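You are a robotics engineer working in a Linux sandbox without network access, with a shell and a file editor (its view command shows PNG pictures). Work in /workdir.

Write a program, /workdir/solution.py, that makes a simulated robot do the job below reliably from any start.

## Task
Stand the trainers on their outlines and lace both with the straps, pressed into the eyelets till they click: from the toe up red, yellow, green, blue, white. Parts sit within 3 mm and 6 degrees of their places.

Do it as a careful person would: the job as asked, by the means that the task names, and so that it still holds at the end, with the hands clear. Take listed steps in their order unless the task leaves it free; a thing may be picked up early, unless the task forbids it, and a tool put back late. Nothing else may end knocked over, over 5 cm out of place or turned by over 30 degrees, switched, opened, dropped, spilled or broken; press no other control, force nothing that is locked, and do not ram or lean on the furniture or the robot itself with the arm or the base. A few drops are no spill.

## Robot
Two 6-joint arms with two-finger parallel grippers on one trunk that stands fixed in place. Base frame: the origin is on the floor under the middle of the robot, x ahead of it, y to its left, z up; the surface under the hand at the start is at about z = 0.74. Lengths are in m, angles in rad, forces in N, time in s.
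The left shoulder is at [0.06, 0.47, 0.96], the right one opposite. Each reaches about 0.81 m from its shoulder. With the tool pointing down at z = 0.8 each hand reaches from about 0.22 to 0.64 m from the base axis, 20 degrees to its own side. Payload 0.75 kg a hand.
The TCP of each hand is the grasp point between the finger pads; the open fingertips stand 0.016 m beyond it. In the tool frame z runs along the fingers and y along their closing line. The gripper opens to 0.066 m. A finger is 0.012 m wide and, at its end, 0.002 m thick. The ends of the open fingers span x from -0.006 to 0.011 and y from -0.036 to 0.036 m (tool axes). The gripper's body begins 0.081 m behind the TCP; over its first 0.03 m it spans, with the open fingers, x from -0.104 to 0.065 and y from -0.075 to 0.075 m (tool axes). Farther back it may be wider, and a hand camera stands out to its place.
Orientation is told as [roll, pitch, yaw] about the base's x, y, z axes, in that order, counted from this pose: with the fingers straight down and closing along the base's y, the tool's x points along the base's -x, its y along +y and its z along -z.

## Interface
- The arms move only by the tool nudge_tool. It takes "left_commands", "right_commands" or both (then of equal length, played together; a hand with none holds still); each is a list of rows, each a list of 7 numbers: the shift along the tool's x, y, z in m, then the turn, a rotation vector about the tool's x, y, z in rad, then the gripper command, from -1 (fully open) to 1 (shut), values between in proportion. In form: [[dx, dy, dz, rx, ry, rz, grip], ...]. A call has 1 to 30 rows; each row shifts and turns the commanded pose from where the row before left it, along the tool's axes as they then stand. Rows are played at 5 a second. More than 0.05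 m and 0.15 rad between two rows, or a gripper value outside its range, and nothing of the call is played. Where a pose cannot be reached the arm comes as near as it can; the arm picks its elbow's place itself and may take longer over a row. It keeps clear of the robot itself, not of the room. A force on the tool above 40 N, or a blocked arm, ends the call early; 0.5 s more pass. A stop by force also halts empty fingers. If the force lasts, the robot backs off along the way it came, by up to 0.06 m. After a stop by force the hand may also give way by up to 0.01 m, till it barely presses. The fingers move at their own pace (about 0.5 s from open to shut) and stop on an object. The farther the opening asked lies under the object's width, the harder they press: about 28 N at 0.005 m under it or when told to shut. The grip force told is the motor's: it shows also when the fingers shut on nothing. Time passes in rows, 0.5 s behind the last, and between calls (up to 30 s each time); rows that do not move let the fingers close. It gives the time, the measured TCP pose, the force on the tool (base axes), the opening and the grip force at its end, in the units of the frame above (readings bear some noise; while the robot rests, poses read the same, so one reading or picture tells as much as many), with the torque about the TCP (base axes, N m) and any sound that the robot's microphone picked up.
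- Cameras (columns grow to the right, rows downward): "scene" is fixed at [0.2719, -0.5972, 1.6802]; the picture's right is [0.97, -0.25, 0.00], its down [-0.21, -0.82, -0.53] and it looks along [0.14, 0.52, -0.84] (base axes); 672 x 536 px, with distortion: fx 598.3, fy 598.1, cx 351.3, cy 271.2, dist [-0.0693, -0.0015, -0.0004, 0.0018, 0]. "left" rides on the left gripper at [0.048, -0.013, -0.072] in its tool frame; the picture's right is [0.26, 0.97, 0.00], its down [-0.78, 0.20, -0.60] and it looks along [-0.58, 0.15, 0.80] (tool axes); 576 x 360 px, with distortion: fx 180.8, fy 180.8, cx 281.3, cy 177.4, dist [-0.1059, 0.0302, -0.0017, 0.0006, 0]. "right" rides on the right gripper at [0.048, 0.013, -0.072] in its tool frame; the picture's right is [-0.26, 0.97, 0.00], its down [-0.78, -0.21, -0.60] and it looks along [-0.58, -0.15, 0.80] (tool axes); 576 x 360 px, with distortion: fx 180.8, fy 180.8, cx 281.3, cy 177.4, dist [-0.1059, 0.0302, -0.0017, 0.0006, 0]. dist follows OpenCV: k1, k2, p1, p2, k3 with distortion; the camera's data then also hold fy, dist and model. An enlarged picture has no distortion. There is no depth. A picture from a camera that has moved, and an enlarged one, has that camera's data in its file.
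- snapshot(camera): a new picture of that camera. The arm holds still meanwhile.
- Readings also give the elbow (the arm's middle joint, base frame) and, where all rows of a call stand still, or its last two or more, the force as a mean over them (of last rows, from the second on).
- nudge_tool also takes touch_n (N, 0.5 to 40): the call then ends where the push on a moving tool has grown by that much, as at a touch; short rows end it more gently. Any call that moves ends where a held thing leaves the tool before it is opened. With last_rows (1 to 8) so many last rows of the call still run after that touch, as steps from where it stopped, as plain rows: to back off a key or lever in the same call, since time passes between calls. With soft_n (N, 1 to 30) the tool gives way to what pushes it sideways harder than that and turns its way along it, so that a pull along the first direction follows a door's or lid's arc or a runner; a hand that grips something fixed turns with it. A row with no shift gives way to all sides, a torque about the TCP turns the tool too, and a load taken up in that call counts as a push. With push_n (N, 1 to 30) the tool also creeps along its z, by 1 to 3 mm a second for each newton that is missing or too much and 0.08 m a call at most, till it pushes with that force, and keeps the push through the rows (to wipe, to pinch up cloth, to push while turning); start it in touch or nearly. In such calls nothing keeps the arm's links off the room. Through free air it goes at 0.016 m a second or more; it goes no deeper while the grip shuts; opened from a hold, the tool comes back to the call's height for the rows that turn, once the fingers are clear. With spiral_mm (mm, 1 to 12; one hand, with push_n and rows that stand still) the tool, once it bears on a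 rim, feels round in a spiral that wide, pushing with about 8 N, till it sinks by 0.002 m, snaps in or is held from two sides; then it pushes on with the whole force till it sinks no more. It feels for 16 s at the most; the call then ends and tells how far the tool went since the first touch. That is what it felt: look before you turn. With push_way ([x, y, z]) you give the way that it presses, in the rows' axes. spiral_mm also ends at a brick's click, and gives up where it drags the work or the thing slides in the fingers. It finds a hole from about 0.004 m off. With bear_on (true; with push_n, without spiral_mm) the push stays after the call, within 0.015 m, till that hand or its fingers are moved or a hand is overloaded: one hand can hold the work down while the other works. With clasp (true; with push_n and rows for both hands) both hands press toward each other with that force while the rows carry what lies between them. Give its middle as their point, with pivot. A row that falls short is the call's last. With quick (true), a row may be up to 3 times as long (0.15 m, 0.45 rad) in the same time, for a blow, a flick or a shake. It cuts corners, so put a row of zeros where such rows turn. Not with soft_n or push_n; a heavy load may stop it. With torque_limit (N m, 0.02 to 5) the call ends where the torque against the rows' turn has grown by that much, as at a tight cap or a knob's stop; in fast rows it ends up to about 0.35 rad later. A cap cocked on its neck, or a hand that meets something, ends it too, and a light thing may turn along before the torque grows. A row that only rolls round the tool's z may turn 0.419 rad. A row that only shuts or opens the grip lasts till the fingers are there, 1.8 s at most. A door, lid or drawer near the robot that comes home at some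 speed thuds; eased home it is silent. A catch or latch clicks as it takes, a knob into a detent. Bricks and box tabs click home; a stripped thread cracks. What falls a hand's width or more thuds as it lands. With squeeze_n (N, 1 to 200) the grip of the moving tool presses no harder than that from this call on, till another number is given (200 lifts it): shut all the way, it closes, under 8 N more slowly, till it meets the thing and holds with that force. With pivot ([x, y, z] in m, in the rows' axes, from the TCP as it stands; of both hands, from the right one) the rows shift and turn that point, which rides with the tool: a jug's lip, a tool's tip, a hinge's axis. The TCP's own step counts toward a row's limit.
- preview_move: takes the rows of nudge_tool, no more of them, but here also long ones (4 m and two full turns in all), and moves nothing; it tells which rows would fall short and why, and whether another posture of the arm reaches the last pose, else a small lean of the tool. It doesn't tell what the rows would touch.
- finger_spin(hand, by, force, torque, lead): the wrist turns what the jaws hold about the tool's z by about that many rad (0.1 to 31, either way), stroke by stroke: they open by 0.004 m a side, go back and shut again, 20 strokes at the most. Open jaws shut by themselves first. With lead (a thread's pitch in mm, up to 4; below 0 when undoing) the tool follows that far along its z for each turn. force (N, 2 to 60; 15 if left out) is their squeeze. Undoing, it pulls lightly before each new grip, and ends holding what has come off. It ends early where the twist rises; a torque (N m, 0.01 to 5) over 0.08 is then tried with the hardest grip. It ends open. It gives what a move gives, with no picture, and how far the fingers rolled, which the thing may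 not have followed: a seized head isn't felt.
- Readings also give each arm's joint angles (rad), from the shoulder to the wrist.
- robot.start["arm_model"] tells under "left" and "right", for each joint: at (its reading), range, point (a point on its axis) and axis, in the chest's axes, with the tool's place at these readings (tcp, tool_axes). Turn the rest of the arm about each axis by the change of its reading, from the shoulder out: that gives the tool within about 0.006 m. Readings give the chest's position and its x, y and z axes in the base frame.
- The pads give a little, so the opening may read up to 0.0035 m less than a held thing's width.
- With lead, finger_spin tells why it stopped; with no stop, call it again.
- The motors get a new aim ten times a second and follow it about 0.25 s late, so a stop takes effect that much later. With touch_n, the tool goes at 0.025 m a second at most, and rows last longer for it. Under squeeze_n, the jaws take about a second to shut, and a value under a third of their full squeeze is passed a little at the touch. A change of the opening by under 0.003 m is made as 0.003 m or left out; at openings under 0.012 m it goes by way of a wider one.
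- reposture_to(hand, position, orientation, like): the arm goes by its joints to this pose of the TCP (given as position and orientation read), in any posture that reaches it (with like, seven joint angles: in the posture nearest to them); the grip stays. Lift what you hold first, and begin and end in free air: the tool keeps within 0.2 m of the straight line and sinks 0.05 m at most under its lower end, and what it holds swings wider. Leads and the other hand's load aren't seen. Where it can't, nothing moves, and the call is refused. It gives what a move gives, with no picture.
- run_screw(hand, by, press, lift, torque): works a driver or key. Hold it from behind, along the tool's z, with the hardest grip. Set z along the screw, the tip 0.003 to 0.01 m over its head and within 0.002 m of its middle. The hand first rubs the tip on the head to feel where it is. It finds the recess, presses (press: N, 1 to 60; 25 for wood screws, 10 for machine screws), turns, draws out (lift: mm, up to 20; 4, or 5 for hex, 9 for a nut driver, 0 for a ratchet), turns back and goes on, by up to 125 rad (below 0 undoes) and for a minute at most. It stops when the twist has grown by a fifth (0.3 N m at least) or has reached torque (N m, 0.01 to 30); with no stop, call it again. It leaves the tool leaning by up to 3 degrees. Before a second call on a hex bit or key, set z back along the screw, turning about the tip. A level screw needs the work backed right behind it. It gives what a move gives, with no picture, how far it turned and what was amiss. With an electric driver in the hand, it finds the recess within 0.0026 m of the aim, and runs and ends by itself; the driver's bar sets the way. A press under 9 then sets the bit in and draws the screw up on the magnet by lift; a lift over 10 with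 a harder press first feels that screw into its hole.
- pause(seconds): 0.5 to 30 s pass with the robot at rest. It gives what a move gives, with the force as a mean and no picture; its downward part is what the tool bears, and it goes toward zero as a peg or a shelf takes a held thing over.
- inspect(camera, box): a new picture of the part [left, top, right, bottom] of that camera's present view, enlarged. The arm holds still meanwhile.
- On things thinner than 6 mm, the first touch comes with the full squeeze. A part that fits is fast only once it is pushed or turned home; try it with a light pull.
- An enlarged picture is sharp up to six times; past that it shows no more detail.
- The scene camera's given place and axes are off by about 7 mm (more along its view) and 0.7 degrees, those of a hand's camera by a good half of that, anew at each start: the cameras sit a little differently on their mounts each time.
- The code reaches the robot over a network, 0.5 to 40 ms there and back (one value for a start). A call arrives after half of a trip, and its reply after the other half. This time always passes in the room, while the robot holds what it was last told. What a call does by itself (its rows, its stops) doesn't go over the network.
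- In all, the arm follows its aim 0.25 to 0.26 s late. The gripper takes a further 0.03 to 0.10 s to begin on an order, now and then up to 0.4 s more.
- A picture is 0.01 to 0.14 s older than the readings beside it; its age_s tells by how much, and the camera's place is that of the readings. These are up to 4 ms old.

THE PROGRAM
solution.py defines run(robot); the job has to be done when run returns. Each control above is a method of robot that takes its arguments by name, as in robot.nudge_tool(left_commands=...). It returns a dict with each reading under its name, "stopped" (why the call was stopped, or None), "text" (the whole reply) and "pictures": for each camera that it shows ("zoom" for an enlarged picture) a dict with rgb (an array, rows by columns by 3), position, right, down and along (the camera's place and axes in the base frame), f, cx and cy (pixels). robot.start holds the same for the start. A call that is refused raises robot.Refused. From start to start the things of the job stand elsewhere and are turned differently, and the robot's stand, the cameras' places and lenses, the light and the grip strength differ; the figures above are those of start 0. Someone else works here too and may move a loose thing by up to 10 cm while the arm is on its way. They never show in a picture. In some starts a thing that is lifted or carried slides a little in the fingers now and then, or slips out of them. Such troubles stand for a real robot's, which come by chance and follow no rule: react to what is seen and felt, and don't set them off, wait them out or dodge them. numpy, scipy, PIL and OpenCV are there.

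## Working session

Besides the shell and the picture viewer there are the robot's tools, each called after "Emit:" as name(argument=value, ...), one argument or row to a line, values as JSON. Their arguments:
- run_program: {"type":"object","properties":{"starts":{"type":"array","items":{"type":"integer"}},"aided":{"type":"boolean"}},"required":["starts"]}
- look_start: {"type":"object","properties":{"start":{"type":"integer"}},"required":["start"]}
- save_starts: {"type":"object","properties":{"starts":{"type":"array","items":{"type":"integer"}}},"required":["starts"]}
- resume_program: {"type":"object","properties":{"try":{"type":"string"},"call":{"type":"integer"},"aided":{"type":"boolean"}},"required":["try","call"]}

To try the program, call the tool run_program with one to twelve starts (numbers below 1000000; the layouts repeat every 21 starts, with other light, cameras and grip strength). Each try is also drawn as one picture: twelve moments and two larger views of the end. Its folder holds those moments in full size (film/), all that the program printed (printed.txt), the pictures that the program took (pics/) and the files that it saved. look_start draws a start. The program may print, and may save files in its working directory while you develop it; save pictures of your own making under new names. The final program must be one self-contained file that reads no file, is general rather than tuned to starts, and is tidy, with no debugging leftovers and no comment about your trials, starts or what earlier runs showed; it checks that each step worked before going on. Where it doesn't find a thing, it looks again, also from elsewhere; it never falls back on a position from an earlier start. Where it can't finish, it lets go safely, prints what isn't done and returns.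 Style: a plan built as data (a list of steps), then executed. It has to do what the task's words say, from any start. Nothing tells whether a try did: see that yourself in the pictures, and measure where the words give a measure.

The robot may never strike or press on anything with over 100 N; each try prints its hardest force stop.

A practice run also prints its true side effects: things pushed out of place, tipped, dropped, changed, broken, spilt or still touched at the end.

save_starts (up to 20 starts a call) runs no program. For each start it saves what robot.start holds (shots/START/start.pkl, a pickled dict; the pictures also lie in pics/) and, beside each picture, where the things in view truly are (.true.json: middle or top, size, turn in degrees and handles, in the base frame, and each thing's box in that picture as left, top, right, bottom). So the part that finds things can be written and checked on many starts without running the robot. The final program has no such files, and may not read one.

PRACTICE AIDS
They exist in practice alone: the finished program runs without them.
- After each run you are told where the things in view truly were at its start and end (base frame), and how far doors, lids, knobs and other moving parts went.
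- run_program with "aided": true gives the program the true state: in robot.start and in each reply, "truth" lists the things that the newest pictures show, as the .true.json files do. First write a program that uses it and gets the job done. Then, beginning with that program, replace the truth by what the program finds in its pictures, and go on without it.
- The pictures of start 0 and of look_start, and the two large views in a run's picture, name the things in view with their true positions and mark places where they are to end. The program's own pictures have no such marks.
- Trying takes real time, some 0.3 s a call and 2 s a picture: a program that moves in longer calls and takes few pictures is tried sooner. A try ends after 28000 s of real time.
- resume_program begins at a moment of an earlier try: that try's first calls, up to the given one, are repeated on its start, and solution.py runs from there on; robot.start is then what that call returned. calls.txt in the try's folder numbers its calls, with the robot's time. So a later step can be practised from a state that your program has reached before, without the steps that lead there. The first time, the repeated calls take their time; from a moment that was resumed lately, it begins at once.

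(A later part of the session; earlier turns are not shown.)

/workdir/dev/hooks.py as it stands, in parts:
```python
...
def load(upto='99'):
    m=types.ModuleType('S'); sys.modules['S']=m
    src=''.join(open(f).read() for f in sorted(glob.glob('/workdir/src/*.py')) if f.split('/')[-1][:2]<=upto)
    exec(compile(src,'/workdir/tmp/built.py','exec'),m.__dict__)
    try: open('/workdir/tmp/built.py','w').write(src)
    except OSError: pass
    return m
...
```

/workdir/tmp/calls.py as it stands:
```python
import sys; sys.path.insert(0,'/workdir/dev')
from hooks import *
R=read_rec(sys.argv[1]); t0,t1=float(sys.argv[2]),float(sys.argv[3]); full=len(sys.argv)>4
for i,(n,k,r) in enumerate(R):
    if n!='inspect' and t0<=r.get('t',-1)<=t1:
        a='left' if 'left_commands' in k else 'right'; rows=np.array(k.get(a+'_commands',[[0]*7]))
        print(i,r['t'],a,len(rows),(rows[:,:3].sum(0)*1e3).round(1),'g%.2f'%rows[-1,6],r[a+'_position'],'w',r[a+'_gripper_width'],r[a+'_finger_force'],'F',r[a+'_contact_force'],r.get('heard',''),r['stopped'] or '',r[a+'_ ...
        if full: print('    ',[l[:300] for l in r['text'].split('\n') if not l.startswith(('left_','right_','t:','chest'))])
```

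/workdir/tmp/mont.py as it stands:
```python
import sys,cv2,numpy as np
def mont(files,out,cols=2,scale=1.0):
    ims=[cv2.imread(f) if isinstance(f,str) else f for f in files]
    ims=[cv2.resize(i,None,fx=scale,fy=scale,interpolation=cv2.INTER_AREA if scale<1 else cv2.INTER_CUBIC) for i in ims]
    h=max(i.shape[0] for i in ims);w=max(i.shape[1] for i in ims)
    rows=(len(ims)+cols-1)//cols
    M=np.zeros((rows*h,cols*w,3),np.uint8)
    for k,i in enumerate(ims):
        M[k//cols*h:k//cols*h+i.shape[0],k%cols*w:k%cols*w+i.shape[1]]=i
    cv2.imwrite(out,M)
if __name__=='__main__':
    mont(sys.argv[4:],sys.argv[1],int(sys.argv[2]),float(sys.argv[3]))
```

```bash
cd /workdir; for r in 21 33 34 4 5; do echo "== $r"; grep -v '^$' runs/035_start$r/printed.txt | sed 's/  */ /g; s/\[ /[/g; s/ \]/]/g' | grep -B4 -A2 "pinch False" | cut -c1-130; done | head -120
```

```text
== 21
125s track True sup 0.81/215 [2.2 0.2 -47.4] [0.3 -0.4 0.5]
126s track True sup 0.81/215 [2.8 0.4 -23.6] [0.1 0. -0.1]
127s track True sup 0.81/218 [1.4 -0.7 -13.1] [-0. -0. -0.]
130s note right stopped in row 1 (right hand): the force on the tool passed its limit at 40 N (the reading F [-0.9 0. 2.9]
130s pinch False w24.5
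137s confirm True sup 0.97/117 [0.533 -0.363 0.755] yaw90 up[-0. -0. 1.]
 grasp L-ends slant46 lean0 flip1 askew0 trouble 0.00 kerb -8.3 jams 0
== 33
111s scene_hints red strap of the left trainer [[(0.666), (-0.356)]]
121s confirm True sup 0.94/148 [0.673 -0.355 0.743] yaw-111 up[-0.93 0.36 -0.02]
 grasp L-ends slant66 lean0 flip1 askew0 trouble 0.17 kerb -50.0 jams 0
128s track False sup 0.05/13 [-0.6 1.6 -46.8] [0. -0.1 0.3]
128s pinch False w25.5
134s confirm True sup 0.99/138 [0.749 -0.339 0.743] yaw-98 up[-0.99 0.14 -0.02]
 grasp L-ends slant54 lean0 flip-1 askew0 trouble 0.00 kerb -50.0 jams 0
--
536s confirm False sup 0.33/26 [0.532 -0.342 0.755] yaw168 up[0. 0. -1.]
536s confirm True sup 0.93/155 [0.514 -0.334 0.756] yaw161 up[0.03 -0.01 1.]
 grasp S-fork slant0 lean-0 flip-1 askew0 trouble 0.00 kerb -3.7 jams 1
540s track False sup 0.15/23 [2.7 -1. -46.3] [-0.1 0.2 0.8]
540s pinch False w18.8
543s confirm True sup 0.92/140 [0.517 -0.317 0.75] yaw119 up[0.37 0.35 0.86]
ATTEMPT FAILED the blue strap of the left trainer is out of reach
== 34
145s note right thud F [4.4 -0.2 0.8]
148s confirm True sup 0.97/169 [0.647 -0.382 0.743] yaw88 up[1. -0.04 0.01]
 grasp S-ends slant102 lean0 flip-1 askew10 trouble 0.00 kerb -12.5 jams 0
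157s track False sup 0.00/0 [2.3 0.2 -47.9] [-0.1 0.3 0.1]
157s pinch False w26.9
164s confirm True sup 0.95/123 [0.708 -0.337 0.743] yaw80 up[0.98 -0.18 0.01]
 grasp S-ends slant124 lean0 flip-1 askew15 trouble 0.05 kerb -50.0 jams 0
170s track True sup 0.95/212 [1.6 -3.9 -44.3] [0.8 0.7 -0.1]
172s track True sup 0.96/156 [-0.6 -2.5 -24.6] [0.3 0.1 -0.]
173s track True sup 0.97/139 [-0.2 -1.3 -13.5] [-1. 0.1 -0.5]
176s pinch False w0.0
185s confirm True sup 0.95/142 [0.735 -0.334 0.742] yaw74 up[0.96 -0.27 0.]
 grasp S-ends slant134 lean0 flip1 askew0 trouble 0.13 kerb -50.0 jams 0
--
477s track True sup 0.81/234 [5.3 0.8 -25.2] [0.1 -0.2 0.4]
478s track True sup 0.81/229 [4.3 -0.1 -13.3] [0. 0.4 -0.1]
479s track True sup 0.79/225 [1.8 -0.3 -9.5] [-0.1 0.1 0.3]
481s note right stopped in row 1 (right hand): the force on the tool passed its limit at 40 N (the reading F [2.8 0.6 0.9]
481s pinch False w23.1
489s confirm True sup 0.98/132 [0.455 -0.369 0.754] yaw89 up[-0.01 0. 1.]
 grasp L-ends slant46 lean0 flip-1 askew0 trouble 0.06 kerb -7.3 jams 0
--
838s confirm True sup 0.71/105 [0.505 0.349 0.755] yaw150 up[-0.02 0.11 0.99]
 grasp L-ends slant54 lean0 flip1 askew0 trouble 0.29 kerb -10.2 jams 0
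844s track True sup 0.83/244 [0.8 -2.5 -46.4] [-1.3 -0.5 1.5]
845s track False sup 0.44/133 [1.2 -0.1 -23.3] [-0.1 0.1 0.]
845s pinch False w26.9
850s confirm True sup 0.76/111 [0.505 0.349 0.755] yaw150 up[-0.02 0.12 0.99]
 grasp L-ends slant54 lean0 flip-1 askew0 trouble 0.16 kerb -10.5 jams 0
== 4
340s track True sup 0.96/270 [-1.7 -2.6 -23.6] [0.2 -0.9 -0.]
341s track True sup 0.97/268 [-2.5 -1.9 -12.1] [0.2 -0.7 -0.4]
342s track True sup 0.91/256 [-1.1 -1. -9.] [0.3 -0.5 -0.1]
345s note left stopped in row 1 (left hand): the force on the tool passed its limit at 40 N (the readings F [-2.6 -1. -0.7]
345s pinch False w21.2
354s confirm True sup 0.96/161 [0.449 0.203 0.745] yaw-98 up[-0.99 0.14 0.01]
 grasp L-ends slant54 lean0 flip-1 askew0 trouble 0.00 kerb -50.0 jams 0
--
484s track True sup 0.96/241 [-2.4 4.6 -41.3] [-0.1 0. 0.3]
486s track True sup 0.96/235 [3.5 -1.1 -21.8] [-0.4 0.4 -0.3]
487s track True sup 0.96/211 [5.1 -3.4 -12.9] [-0.8 0.4 -0.1]
488s track True sup 0.96/201 [5.6 -2.6 -12.9] [-0.7 0.5 -0.4]
490s pinch False w0.0
497s confirm True sup 0.94/147 [0.757 -0.377 0.745] yaw75 up[0.97 -0.26 -0.01]
 grasp S-ends slant134 lean0 flip1 askew15 trouble 0.75 kerb -50.0 jams 0
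500s track True sup 0.93/238 [-2. -0.1 -46.] [0.1 0.5 0.3]
502s track True sup 0.94/223 [6.7 1.1 -22.6] [0.1 0.5 0.2]
503s track True sup 0.94/202 [5.6 -1.6 -12.6] [-2.2 0.9 -2.6]
504s track True sup 0.97/195 [5.5 -1.5 -12.3] [-3.6 0.2 -1.8]
506s pinch False w0.0
512s confirm True sup 0.92/149 [0.775 -0.374 0.745] yaw58 up[0.85 -0.53 -0.01]
ATTEMPT FAILED the blue strap of the left trainer is out of reach
== 5
474s note left stopped in row 2 (left hand): the held thing left the tool; the commanded pose is now the F [15.5 -9.2 -3.2]
477s put_aside True [0.434 0.177 0.744] yaw-60 up[-0.87 -0.5 -0.01]
 grasp L-ends slant54 lean0 flip1 askew0 trouble 0.00 kerb -99.0 jams 0
483s track False sup 0.01/3 [9.3 4. -51.] [-0.8 1.2 -0.6]
483s pinch False w26.0
488s confirm True sup 0.97/170 [0.451 0.191 0.743] yaw-19 up[-0.33 -0.94 -0.01]
 grasp S-hgt slant90 lean0 flip-1 askew0 trouble 0.00 kerb -50.0 jams 0
```

```bash
cd /workdir; for r in 5 33 8; do echo "== $r"; grep -v '^$' runs/035_start$r/printed.txt | sed 's/  */ /g; s/\[ /[/g; s/ \]/]/g' | tac | sed '/== checkpoint/q' | tac | grep -v "track True" | cut -c1-150 | head -48; done
```

```text
== 5
== checkpoint 13 call 463 t 551.2 lace right green
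556s scene_hints blue strap of the left trainer [[(0.505), (-0.362)], [(0.432), (-0.561)], [(0.399), (-0.52)]]
561s confirm True sup 0.98/129 [0.509 -0.365 0.754] yaw83 up[-0.01 0. 1.]
 grasp L-ends slant46 lean0 flip1 askew0 trouble 0.00 kerb -7.9 jams 0
572s pinch True w15.0
573s note right stopped in row 3 (right hand): the force on the tool passed its limit at 40 N (the reading F [-2.3 -0.9 1.]
573s ease 30 -> 2.4
573s lift False w15.0
580s confirm True sup 0.98/129 [0.51 -0.364 0.755] yaw83 up[0.02 0. 1.]
 grasp S-fork slant0 lean-0 flip1 askew0 trouble 0.00 kerb -2.5 jams 1
592s pinch True w7.8
593s note right stopped in row 6 (right hand): the force on the tool passed its limit at 40 N (the reading F [0.2 -2.9 7.3]
593s ease 33 -> 4.0
593s lift False w8.0
601s confirm True sup 0.97/128 [0.51 -0.364 0.755] yaw-97 up[0.06 0.01 1.]
 grasp S-fork slant0 lean-0 flip1 askew0 trouble 0.00 kerb -2.3 jams 2
613s pinch True w7.8
619s note right stopped in row 2 (right hand): the force on the tool passed its limit at 40 N (the reading F [1. 0.6 3.3]
631s lever None w8.3
632s note right stopped in row 6 (right hand): the force on the tool passed its limit at 44 N (the reading F [4.4 1.1 -2.4]
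632s ease 36 -> 2.9
632s lift False w8.0
640s confirm True sup 0.88/125 [0.514 -0.364 0.757] yaw84 up[0.31 -0. 0.95]
ATTEMPT FAILED the blue strap of the left trainer is out of reach
642s confirm True sup 0.87/125 [0.514 -0.364 0.757] yaw84 up[0.31 -0. 0.95]
ATTEMPT FAILED the blue strap of the left trainer is out of reach
645s confirm True sup 0.87/125 [0.515 -0.364 0.758] yaw84 up[0.3 -0. 0.95]
ATTEMPT FAILED the blue strap of the left trainer is out of reach
STEP FAILED ('lace', 'left', 'blue') the blue strap of the left trainer is out of reach
RSS MB 323 cpu 90.684315
== 33
== checkpoint 13 call 450 t 506.8 lace right green
512s scene_hints blue strap of the left trainer [[(0.569), (-0.323)]]
517s confirm True sup 0.96/138 [0.576 -0.325 0.753] yaw156 up[0. -0.02 1.]
 grasp L-ends slant46 lean0 flip1 askew0 trouble 0.01 kerb -6.1 jams 0
527s pinch True w15.1
528s note right stopped in row 4 (right hand): the force on the tool passed its limit at 40 N (the reading F [3.3 -0.4 0.3]
528s ease 30 -> 1.7
528s lift False w15.1
536s confirm False sup 0.33/26 [0.532 -0.342 0.755] yaw168 up[0. 0. -1.]
536s confirm True sup 0.93/155 [0.514 -0.334 0.756] yaw161 up[0.03 -0.01 1.]
 grasp S-fork slant0 lean-0 flip-1 askew0 trouble 0.00 kerb -3.7 jams 1
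540s track False sup 0.15/23 [2.7 -1. -46.3] [-0.1 0.2 0.8]
540s pinch False w18.8
543s confirm True sup 0.92/140 [0.517 -0.317 0.75] yaw119 up[0.37 0.35 0.86]
ATTEMPT FAILED the blue strap of the left trainer is out of reach
545s confirm True sup 0.90/137 [0.516 -0.317 0.75] yaw119 up[0.37 0.35 0.86]
ATTEMPT FAILED the blue strap of the left trainer is out of reach
547s confirm True sup 0.89/136 [0.517 -0.317 0.75] yaw119 up[0.37 0.35 0.86]
ATTEMPT FAILED the blue strap of the left trainer is out of reach
STEP FAILED ('lace', 'left', 'blue') the blue strap of the left trainer is out of reach
RSS MB 282 cpu 79.108799
== 8
== checkpoint 14 call 500 t 626.0 lace left blue
631s scene_hints blue strap of the right trainer [[(0.481), (0.293)], [(0.524), (0.428)], [(0.551), (0.45)], [(0.722), (0.518)]]
636s confirm True sup 0.94/136 [0.48 0.289 0.754] yaw9 up[0.02 0.02 1.]
 grasp L-ends slant46 lean0 flip1 askew0 trouble 0.06 kerb -7.4 jams 0
648s pinch True w15.3
650s note left stopped in row 5 (left hand): the held thing left the tool; the commanded pose is now the F [4.2 -3. -0.1]
650s ease 30 -> 29.8
650s lift False w0.0
659s confirm True sup 0.95/138 [0.481 0.289 0.754] yaw9 up[0.02 0.02 1.]
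 grasp S-fork slant0 lean-0 flip1 askew0 trouble 0.00 kerb -2.1 jams 1
668s pinch True w9.0
670s note left stopped in row 6 (left hand): the force on the tool passed its limit at 40 N (the readings F [-11.1 4.4 -2.6]
670s ease 33 -> 6.6
672s note left stopped in row 6 (left hand): the held thing left the tool; the commanded pose is now the F [-0.6 -0.1 1.4]
672s ease 33 -> 33.5
672s lift False w0.0
678s confirm True sup 0.94/137 [0.48 0.289 0.754] yaw9 up[0.02 0.01 1.]
 grasp S-fork slant0 lean-0 flip1 askew0 trouble 0.00 kerb -1.8 jams 2
687s pinch True w9.0
697s lever None w8.2
699s ease 36 -> 18.0
699s lift False w3.8
705s confirm False sup 0.26/25 [0.515 0.302 0.755] yaw160 up[0. 0. -1.]
705s confirm False sup 0.38/21 [0.532 0.457 0.755] yaw80 up[0. -0. -1.]
705s confirm False sup 0.35/18 [0.515 0.302 0.755] yaw160 up[0. 0. -1.]
705s confirm False sup 0.25/15 [0.553 0.436 0.744] yaw-16 up[-0.28 -0.96 0.]
705s seek_near False [0.481 0.29 0.74]
711s scene_hints blue strap of the right trainer [[(0.515), (0.294)], [(0.523), (0.429)], [(0.551), (0.45)], [(0.744), (0.527)]]
721s confirm False sup 0.25/33 [0.489 0.308 0.754] yaw165 up[0. 0. 1.]
721s confirm False sup 0.24/36 [0.524 0.453 0.755] yaw80 up[0. -0. -1.]
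721s confirm False sup 0.34/22 [0.487 0.308 0.754] yaw165 up[0. 0. 1.]
721s seek_near False [0.515 0.294 0.756]
725s confirm False sup 0.40/52 [0.523 0.426 0.754] yaw98 up[0. 0. 1.]
725s confirm False sup 0.33/22 [0.486 0.286 0.754] yaw172 up[0. 0. 1.]
725s confirm False sup 0.35/46 [0.523 0.44 0.754] yaw82 up[0. 0. 1.]
725s confirm False sup 0.18/14 [0.485 0.596 0.757] yaw56 up[0.83 -0.56 0.]
725s seek_near False [0.523 0.429 0.756]
729s confirm False sup 0.39/12 [0.497 0.285 0.744] yaw16 up[0.28 -0.96 0.]
729s confirm False sup 0.22/15 [0.499 0.612 0.754] yaw128 up[0. 0. 1.]
729s seek_near False [0.551 0.45 0.756]
732s seek_near False [0.693 0.239 0.741]
733s confirm False sup 0.31/20 [0.558 0.444 0.754] yaw90 up[0. 0. 1.]
733s confirm False sup 0.29/14 [0.771 0.412 0.744] yaw176 up[0.07 1. 0.]
733s confirm False sup 0.29/35 [0.726 0.542 0.755] yaw16 up[0. -0. -1.]
733s seek_near False [0.65 0.408 0.741]
737s confirm False sup 0.28/31 [0.53 0.449 0.755] yaw72 up[0. -0. -1.]
737s confirm False sup 0.31/22 [0.491 0.294 0.754] yaw172 up[0. 0. 1.]
737s confirm False sup 0.29/15 [0.525 0.434 0.754] yaw82 up[0. 0. 1.]
```

```bash
cd /workdir; for r in 21 34 22 33 4 5 8 18; do grep -v '^$' runs/035_start$r/printed.txt | sed 's/  */ /g; s/\[ /[/g; s/ \]/]/g' | grep -A4 "ease 8 " | grep -v "^--" | python3 -c "
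import sys,re
out=''
for l in sys.stdin:
    l=l.strip()
    if 'ease 8 ' in l: print(out); out='$r '+l.split('->')[1]
    elif 'measure' in l and '|' not in out: out+=' | '+l.split('measure')[1].split('hold')[0]
    elif 'is_fast' in l: out+=l.split('is_fast')[1][:6]
    elif 'ease' in l: out+=' down'+l.split('ease')[1]
print(out)"; done | grep . | cut -c1-140; python3 tmp/calls.py 035_start21 176 200 | cut -c1-170
```

```text
21  0.1 |  [-0.2 -1.1 -0.1] [-1.8 0. -0.5] shoe [-1.2 -0.6 -2.] [0.5 -0.7 0.4]  down -1 -> -0.0 True 
21  4.5 |  [0.1 -1.1 -0.] [-0.9 0.2 0.4] shoe [1.4 1.1 1.1] [0.5 -0. 0.5]  down -5 -> 4.4 True 
21  1.5 |  [-0.2 -0.9 -0.2] [-1. -0.3 -0.2] shoe [-1.8 -2. -0.9] [0.3 -0.4 0.4]  down -2 -> 1.4 True 
21  1.3 |  [0. -1.2 -0.2] [-1.7 0. 0.6] shoe [-0.1 1.7 -1.6] [-0.1 -0.1 0.2]  down -2 -> 1.5 True 
21  0.4 |  [0.1 -0.7 -0.4] [0.3 -0.2 -0.3] shoe [-2.7 -2.5 -2.9] [0.7 -0.6 -0.2]  down -1 -> -0.3 True 
21  0.4 |  [0. -1.1 -0.2] [-1.8 0.1 0.3] shoe [-2.2 2.6 -2.3] [-0.1 -0.3 -0.5]  down -1 -> 0.6 True 
21  0.4 |  [-0.1 -1. -0.2] [-1.4 -0.1 -0.3] shoe [-1.2 -2.3 -2.1] [0.7 -0.9 0.2]  down -1 -> 0.1 True 
21  0.6 |  [0. -1.1 -0.2] [-1.4 -0.1 0.2] shoe [-1.4 2.3 -2.2] [-0.3 -0.8 -0.7]  down -2 -> 0.5 True 
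21  0.7 |  [0. -1.7 -0.8] [-2.7 -0.1 0.5] shoe [-2.8 -1.9 -1.] [1. -0.5 0.3]  down -2 -> 0.4 True 
21  0.5 |  [-0.1 -1. -0.5] [-2. -0.1 0.4] shoe [-1.2 2.1 -2.1] [-0. -0.7 -0.6]  down -1 -> 0.7 True 
34  1.5 |  [-0.1 -1. -0.1] [-2.1 0. -1.] shoe [-0.4 -2.7 -0.7] [-0.3 -0.5 -0.1]  down -2 -> 1.0 True 
34  1.7 |  [0. -1.1 -0.1] [-1. 0.2 0.] shoe [1.3 2.1 -0.7] [0.7 -0.7 0.3]  down -3 -> 2.0 True 
34  0.5 |  [-0.1 -0.9 -0.1] [-2.1 -0. -1.] shoe [-1.9 -3.1 -1.6] [0.2 -0.5 -0.2]  down -1 -> 0.6 True 
34  1.8 |  [-0. -1.1 -0.1] [-1.6 0. 0.8] shoe [-1.1 3.1 -0.9] [0.8 -0.6 0.4]  down -3 -> 1.3 True 
34  0.4 |  [-0.1 -1.1 -0.8] [-0.3 -0.4 0.1] shoe [-3.4 -4.2 -3.3] [0.2 0. -0.5]  down -1 -> 0.0 True 
34  1.6 |  [-0. -1.2 -0.2] [-2.1 0. 0.1] shoe [-1.1 2.2 -0.9] [0.1 -0.8 0.8]  down -3 -> 1.6 True 
34  1.2 |  [-0.1 -1. -0.2] [-1.8 -0. -0.3] shoe [-0.6 -3.3 -1.1] [0.6 -1.2 -0.4]  down -2 -> 0.4 True 
34  5.4 |  [0. -1.1 -0.2] [-1.5 0.1 -0.4] shoe [-0.5 2.4 2.9] [-0.3 -1.5 0.8]  down -6 -> 3.2 True 
34  0.5 |  [-0.1 -0.7 -0.3] [-2. 0.1 0.7] shoe [-1.4 -3.7 -1.5] [0.6 -0.6 -0.1]  down -1 -> 0.6 True 
34  0.5 |  [0.1 -0.9 -0.4] [-3.4 0.4 -0.6] shoe [-1.2 2.6 -1.9] [0.2 -0.6 1.1]  down -2 -> 0.6 True 
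22  0.9 |  [-0.1 -1.1 0.1] [-1.6 0. -1.4] shoe [-2.2 -0.1 -1.9] [-0.2 -0.1 -0.2]  down -2 -> 0.8 True 
22  0.8 |  [-0.1 -0.7 -0.1] [0.1 0.3 0.5] shoe [-2.3 0.2 -2.9] [0.2 -0.6 -0.]  down -2 -> 0.7 True 
22  0.3 |  [-0.3 -0.7 -0.1] [-0.9 -0.1 0.9] shoe [-2.1 -0.9 -2.3] [0.3 -0.5 -0.9]  down -1 -> -0.2 True 
22  0.9 |  [0. -1.1 -0.1] [-1.8 0.1 1.1] shoe [-2. 1.2 -1.3] [0.4 -0.8 0.7]  down -2 -> 1.3 True 
22  0.2 |  [-0.2 -0.9 -0.1] [-1.7 -0.3 0.5] shoe [-1.3 -1.2 -2.4] [0.3 -0.6 -0.7]  down -1 -> -0.2 True 
33  1.3 |  [0.1 -0.7 -0.5] [0.8 0.2 -0.1] shoe [-1.6 0.1 -3.1] [0. 0.1 -0.5]  down -2 -> 1.3 True 
33  0.2 |  [0. -1.1 -0.1] [-1.6 0.1 0.5] shoe [-0.2 1.7 -2.4] [0.1 -0.8 0.1]  down -1 -> 0.1 True 
33  0.2 |  [-0.1 -1. -0.1] [-1.4 0. 0.5] shoe [0.4 0.8 -2.4] [0.6 -0.6 -0.3]  down -1 -> 0.3 True 
33  0.4 |  [0. -1.1 -0.1] [-1.8 0. 0.7] shoe [-0.1 1.9 -2.1] [0.2 -0.5 0.6]  down -1 -> 0.5 True 
33  0.4 |  [0. -1. -0.1] [-1.8 0.1 -0.5] shoe [-1.3 -1.5 -2.4] [0.8 -1. 0.]  down -1 -> 0.4 True 
33  0.3 |  [-0.2 -0.6 -0.2] [0.5 0.2 0.3] shoe [-1.8 1.9 -3.2] [0.4 -0.4 0.5]  down -1 -> 0.6 True 
4  0.2 |  [-0. -0.9 0.2] [0. 0.3 -0.2] shoe [1. -1.5 -2.2] [0.3 -2.6 0.]  down -1 -> -0.0 True 
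4  -0.1 |  [-0. -0.5 -0.1] [0.5 0.1 0.5] shoe [-1.2 0.9 -2.1] [0.3 -0.1 0.3]  down -1 -> -0.1 True 
4  0.3 |  [-0. -1.1 -0.1] [-1.3 0.1 0.3] shoe [-1.6 -0.9 -2.3] [0.7 -1.1 -0.4]  down -1 -> -0.1 True 
4  1.4 |  [-0.1 -0.5 -0.1] [0.4 0.2 0.4] shoe [-0.9 0.9 -0.6] [0.6 0.2 0.4]  down -2 -> 1.6 True 
4  1.2 |  [-0.1 -0.6 -0.7] [1.5 0.6 -0.2] shoe [-2.6 -2.1 -3.] [1. -0.6 -0.8]  down -2 -> 0.2 True 
4  -0.5 |  [-0. -1.1 -0.2] [-2.8 -0.1 0.7] shoe [-0.5 1.8 -1.1] [-0.1 -0.3 0.7]  down -1 -> -0.3 True 
5  2.6 |  [-0.2 -0.8 -0.] [-0.9 -0.2 -0.] shoe [0.8 -1.4 0.1] [-0.2 -0.4 -0.5]  down -4 -> 3.0 True 
5  1.7 |  [0. -1.1 -0.2] [-1.9 0.1 0.6] shoe [-0.8 1.3 -0.6] [0.6 0.4 0.2]  down -3 -> 2.2 True 
5  1.9 |  [-0.1 -1.2 -0.2] [-1.2 0.3 -0.7] shoe [-0.1 -1.5 -0.6] [0. -0.3 -0.2]  down -3 -> 2.1 True 
5  0.1 |  [-0. -1.2 -0.2] [-2.5 -0.1 -0.3] shoe [-0.6 1. -2.] [0.3 -0.1 0.3]  down -1 -> 0.4 True 
5  1.7 |  [-0.1 -1. -0.2] [-1.9 -0.1 -1.] shoe [-0.8 -2.9 -0.8] [0.4 -0.3 -0.1]  down -3 -> 1.7 True 
5  1.0 |  [-0. -1.1 -0.2] [-2.1 0.1 0.3] shoe [-2.8 2.3 -1.] [0.4 0.4 0.7]  down -2 -> 1.3 True 
8  1.8 |  [-0. -0.9 0.2] [-1.6 0. -0.9] shoe [-2.9 -2.9 -1.1] [-0.3 0.2 0.4]  down -3 -> 2.0 True 
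8  0.1 |  [-0.1 -1.3 -0.2] [-1.8 -0.1 0.1] shoe [-1.3 2.1 -2.1] [0. -0.6 0.3]  down -1 -> 0.0 True 
8  0.7 |  [-0.1 -1. -0.2] [-1.7 0. -0.4] shoe [-3.1 -3. -2.] [0.2 0. 0.3]  down -2 -> 0.7 True 
8  0.3 |  [-0. -1.1 -0.1] [-1.5 -0. 0.3] shoe [-1.3 2.5 -2.1] [-0.1 -0.5 0.2]  down -1 -> 0.1 True 
8  0.8 |  [-0.1 -1.1 -0.2] [-2.1 0.1 -0.7] shoe [-2.5 -3. -2.] [-0.3 0.1 0.1]  down -2 -> 0.4 True 
8  1.2 |  [-0.1 -1.2 -0.2] [-2. -0.1 -0.] shoe [-1.5 2.5 -1.3] [-0.8 -0.5 0.2]  down -2 -> 0.1 True 
8  0.9 |  [-0.1 -1. -0.2] [-1.5 -0.2 -0.3] shoe [-2.3 -3.4 -1.5] [0.4 -0.5 0.1]  down -2 -> 0.3 True 
18  1.1 |  [-0.1 -0.8 -0.1] [-1.9 -0.2 -0.5] shoe [-3. -1.4 -1.2] [0.2 -0.1 -0.2]  down -2 -> 1.2 True 
181 181.4 left 21 [ 23.8   4.  134. ] g0.37 [0.2827, 0.1795, 0.7994] w 0.0213 0.1 F [2.8, -1.7, 6.0]   
183 182.5 left 2 [ 1.1 -3.3 19.1] g0.37 [0.2819, 0.1809, 0.7765] w 0.0213 0.0 F [-7.9, 8.6, 5.9]   
185 183.6 left 2 [ 1.4 -5.4  7.7] g0.37 [0.2849, 0.1776, 0.7686] w 0.0213 0.1 F [-7.6, 9.2, 5.4]   
187 184.7 left 2 [-1.4  9.8  7.9] g0.37 [0.2829, 0.1788, 0.7634] w 0.0213 0.1 F [3.7, -2.4, 6.5]   
189 186.2 left 4 [ 0.5 -6.5  8. ] g0.37 [0.284, 0.1783, 0.7544] w 0.0215 1.4 F [-5.9, 6.8, 10.6]   
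190 187.1 left 1 [0. 0. 0.] g1.00 [0.2832, 0.1788, 0.7543] w 0.0097 32.4 F [-6.1, 7.7, 12.6]   
191 188.7 left 5 [  2.1  -6.6 -46.5] g1.00 [0.2828, 0.1786, 0.7862] w 0.0097 32.8 F [-1.7, 1.5, -11.0]   
```

```bash
cd /workdir; python3 tmp/calls.py 035_start4 484 490 1 | grep -v "^  " | cut -c1-220; python3 - <<'E'
import sys; sys.path.insert(0,'/workdir/dev')
from hooks import *
S=load(); c,k=pickle.load(open(sorted(glob.glob('runs/035_start4/ck*'))[-1],'rb')); a=c.arms['right']; print(a.limits,a.crank,a.lag.T,np.degrees(a.offsets))
L=pickle.load(open('runs/035_start4/moves.pkl','rb'))
for n,path,aim,j,lag,x,kw,op in L[-16:]:
    print(n,len(path),'want',path[-1],'aim',aim,'got',j)
E
```

```text
410 484.4 right 15 [ 69.7  37.4 106.3] g0.22 [0.7122, -0.3591, 0.792] w 0.027 0.2 F [-23.2, -7.4, 6.0]   [0.328, 1.028, 0.0, 0.997, -0.899, 0.74, 1.326]
412 485.5 right 2 [ 5.6 -6.2 19.3] g0.22 [0.7178, -0.3686, 0.7739] w 0.027 0.0 F [-24.7, -6.6, 6.8]   [0.307, 1.075, 0.0, 0.96, -0.887, 0.719, 1.297]
414 486.7 right 2 [ 1.8 -4.8 10.1] g0.22 [0.722, -0.3735, 0.7667] w 0.027 0.0 F [-26.9, -7.3, 7.3]   [0.302, 1.121, 0.0, 0.892, -0.864, 0.756, 1.269]
416 487.8 right 2 [-2.3  4.3  3.6] g0.22 [0.7274, -0.3736, 0.7665] w 0.027 0.1 F [-26.7, -9.3, 7.8]   [0.302, 1.157, 0.0, 0.813, -0.833, 0.799, 1.229]
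418 489.5 right 5 [-17.6   2.2   6.1] g0.22 [0.7408, -0.3771, 0.7685] w 0.027 0.1 F [-27.8, -8.7, 5.9]   [0.291, 1.227, 0.0, 0.665, -0.792, 0.852, 1.168]
[[-3.0503 -1.8111  0.2959 -3.0503  0.1    -3.0503]
 [ 3.0503  1.2177  3.1027  3.0503  2.1951  3.0503]] 0.19591534483711437 [[-0.0058 -0.014   0.0138  0.0095 -0.0015 -0.0052]
 [ 0.0017  0.0149  0.0095  0.0015  0.0113  0.0036]] [ 0.0008  0.1242 -0.4643  2.5575 -0.7893  2.5267]
left 4 want [-0.9871  0.8141  1.2324  1.2883  0.9123 -1.7858] aim [-0.9903  0.7877  1.2525  1.2882  0.9206 -1.7881] got [-0.9877  0.8214  1.2503  1.2917  0.9164 -1.7881]
right 26 want [ 0.1606  0.8489  0.6915 -0.0414  1.3591 -0.0567] aim [ 0.1531  0.8498  0.6958 -0.0303  1.3689 -0.0655] got [ 0.1616  0.8372  0.7169 -0.032   1.358  -0.0608]
right 13 want [ 0.3327  1.0093  1.0439 -0.9336  0.7254  1.3634] aim [ 0.3268  1.0203  1.0323 -0.9286  0.713   1.3628] got [ 0.3287  1.0296  0.9955 -0.8997  0.7403  1.3279]
right 1 want [ 0.3106  1.0766  0.9503 -0.8981  0.7289  1.3099] aim [ 0.303   1.07    0.9828 -0.8964  0.7038  1.3073] got [ 0.3067  1.0768  0.9581 -0.8855  0.7191  1.296 ]
right 1 want [ 0.3003  1.1188  0.8885 -0.8722  0.7378  1.2731] aim [ 0.2946  1.112   0.9188 -0.8664  0.7461  1.2761] got [ 0.3012  1.1196  0.8932 -0.8663  0.754   1.2715]
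right 1 want [ 0.3021  1.1611  0.8078 -0.8479  0.7959  1.2382] aim [ 0.2991  1.1539  0.8372 -0.844   0.7909  1.2416] got [ 0.3016  1.1576  0.8133 -0.8355  0.7986  1.2316]
right 4 want [ 0.2925  1.2469  0.6577 -0.8056  0.8481  1.1781] aim [ 0.2863  1.2177  0.6861 -0.8047  0.8421  1.1829] got [ 0.2923  1.2276  0.6655 -0.7943  0.8508  1.1699]
right 4 want [ 0.3136  1.1211  0.8063 -0.8226  0.8391  1.2267] aim [ 0.311   1.0872  0.849  -0.8269  0.8189  1.2382] got [ 0.3141  1.139   0.8104 -0.8221  0.8351  1.2301]
right 12 want [ 0.1443  0.7254  0.9381 -0.0398  1.1487 -0.0582] aim [ 0.1382  0.6915  0.9809 -0.0389  1.1286 -0.0534] got [ 0.1476  0.7227  0.973  -0.0426  1.1252 -0.0438]
right 11 want [ 0.1622  0.9797  1.0928 -0.3592  0.3464  0.3772] aim [ 0.1569  0.9746  1.1093 -0.3633  0.3455  0.3879] got [ 0.1642  0.973   1.0947 -0.3784  0.3553  0.4058]
right 1 want [ 0.1605  1.0587  0.9859 -0.3583  0.3678  0.3757] aim [ 0.1531  1.0595  1.001  -0.3536  0.3706  0.3722] got [ 0.1625  1.0594  0.9994 -0.3593  0.3659  0.3815]
right 1 want [ 0.1569  1.1087  0.9098 -0.3221  0.3936  0.3342] aim [ 0.148   1.1092  0.9235 -0.3171  0.3977  0.3284] got [ 0.157   1.1122  0.9087 -0.3197  0.4085  0.3331]
right 1 want [ 0.1722  1.1419  0.8501 -0.4259  0.4425  0.4824] aim [ 0.1678  1.1403  0.864  -0.4243  0.4416  0.4809] got [ 0.1697  1.1416  0.851  -0.4158  0.4491  0.4803]
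right 4 want [ 0.1878  1.2502  0.6508 -0.4866  0.5704  0.57  ] aim [ 0.1848  1.2177  0.6645 -0.4862  0.5686  0.5688] got [ 0.1878  1.2258  0.6448 -0.4754  0.5761  0.5618]
right 4 want [ 0.1991  1.092   0.8434 -0.5439  0.5232  0.6461] aim [ 0.1961  1.0617  0.8624 -0.5435  0.5184  0.6449] got [ 0.2006  1.1113  0.8306 -0.5433  0.5342  0.6485]
right 10 want [ 0.1205  0.9019  0.6091 -0.0403  1.3013 -0.0567] aim [ 0.1117  0.8716  0.6228 -0.036   1.2994 -0.0622] got [ 0.1209  0.8988  0.6296 -0.039   1.2974 -0.0524]
```

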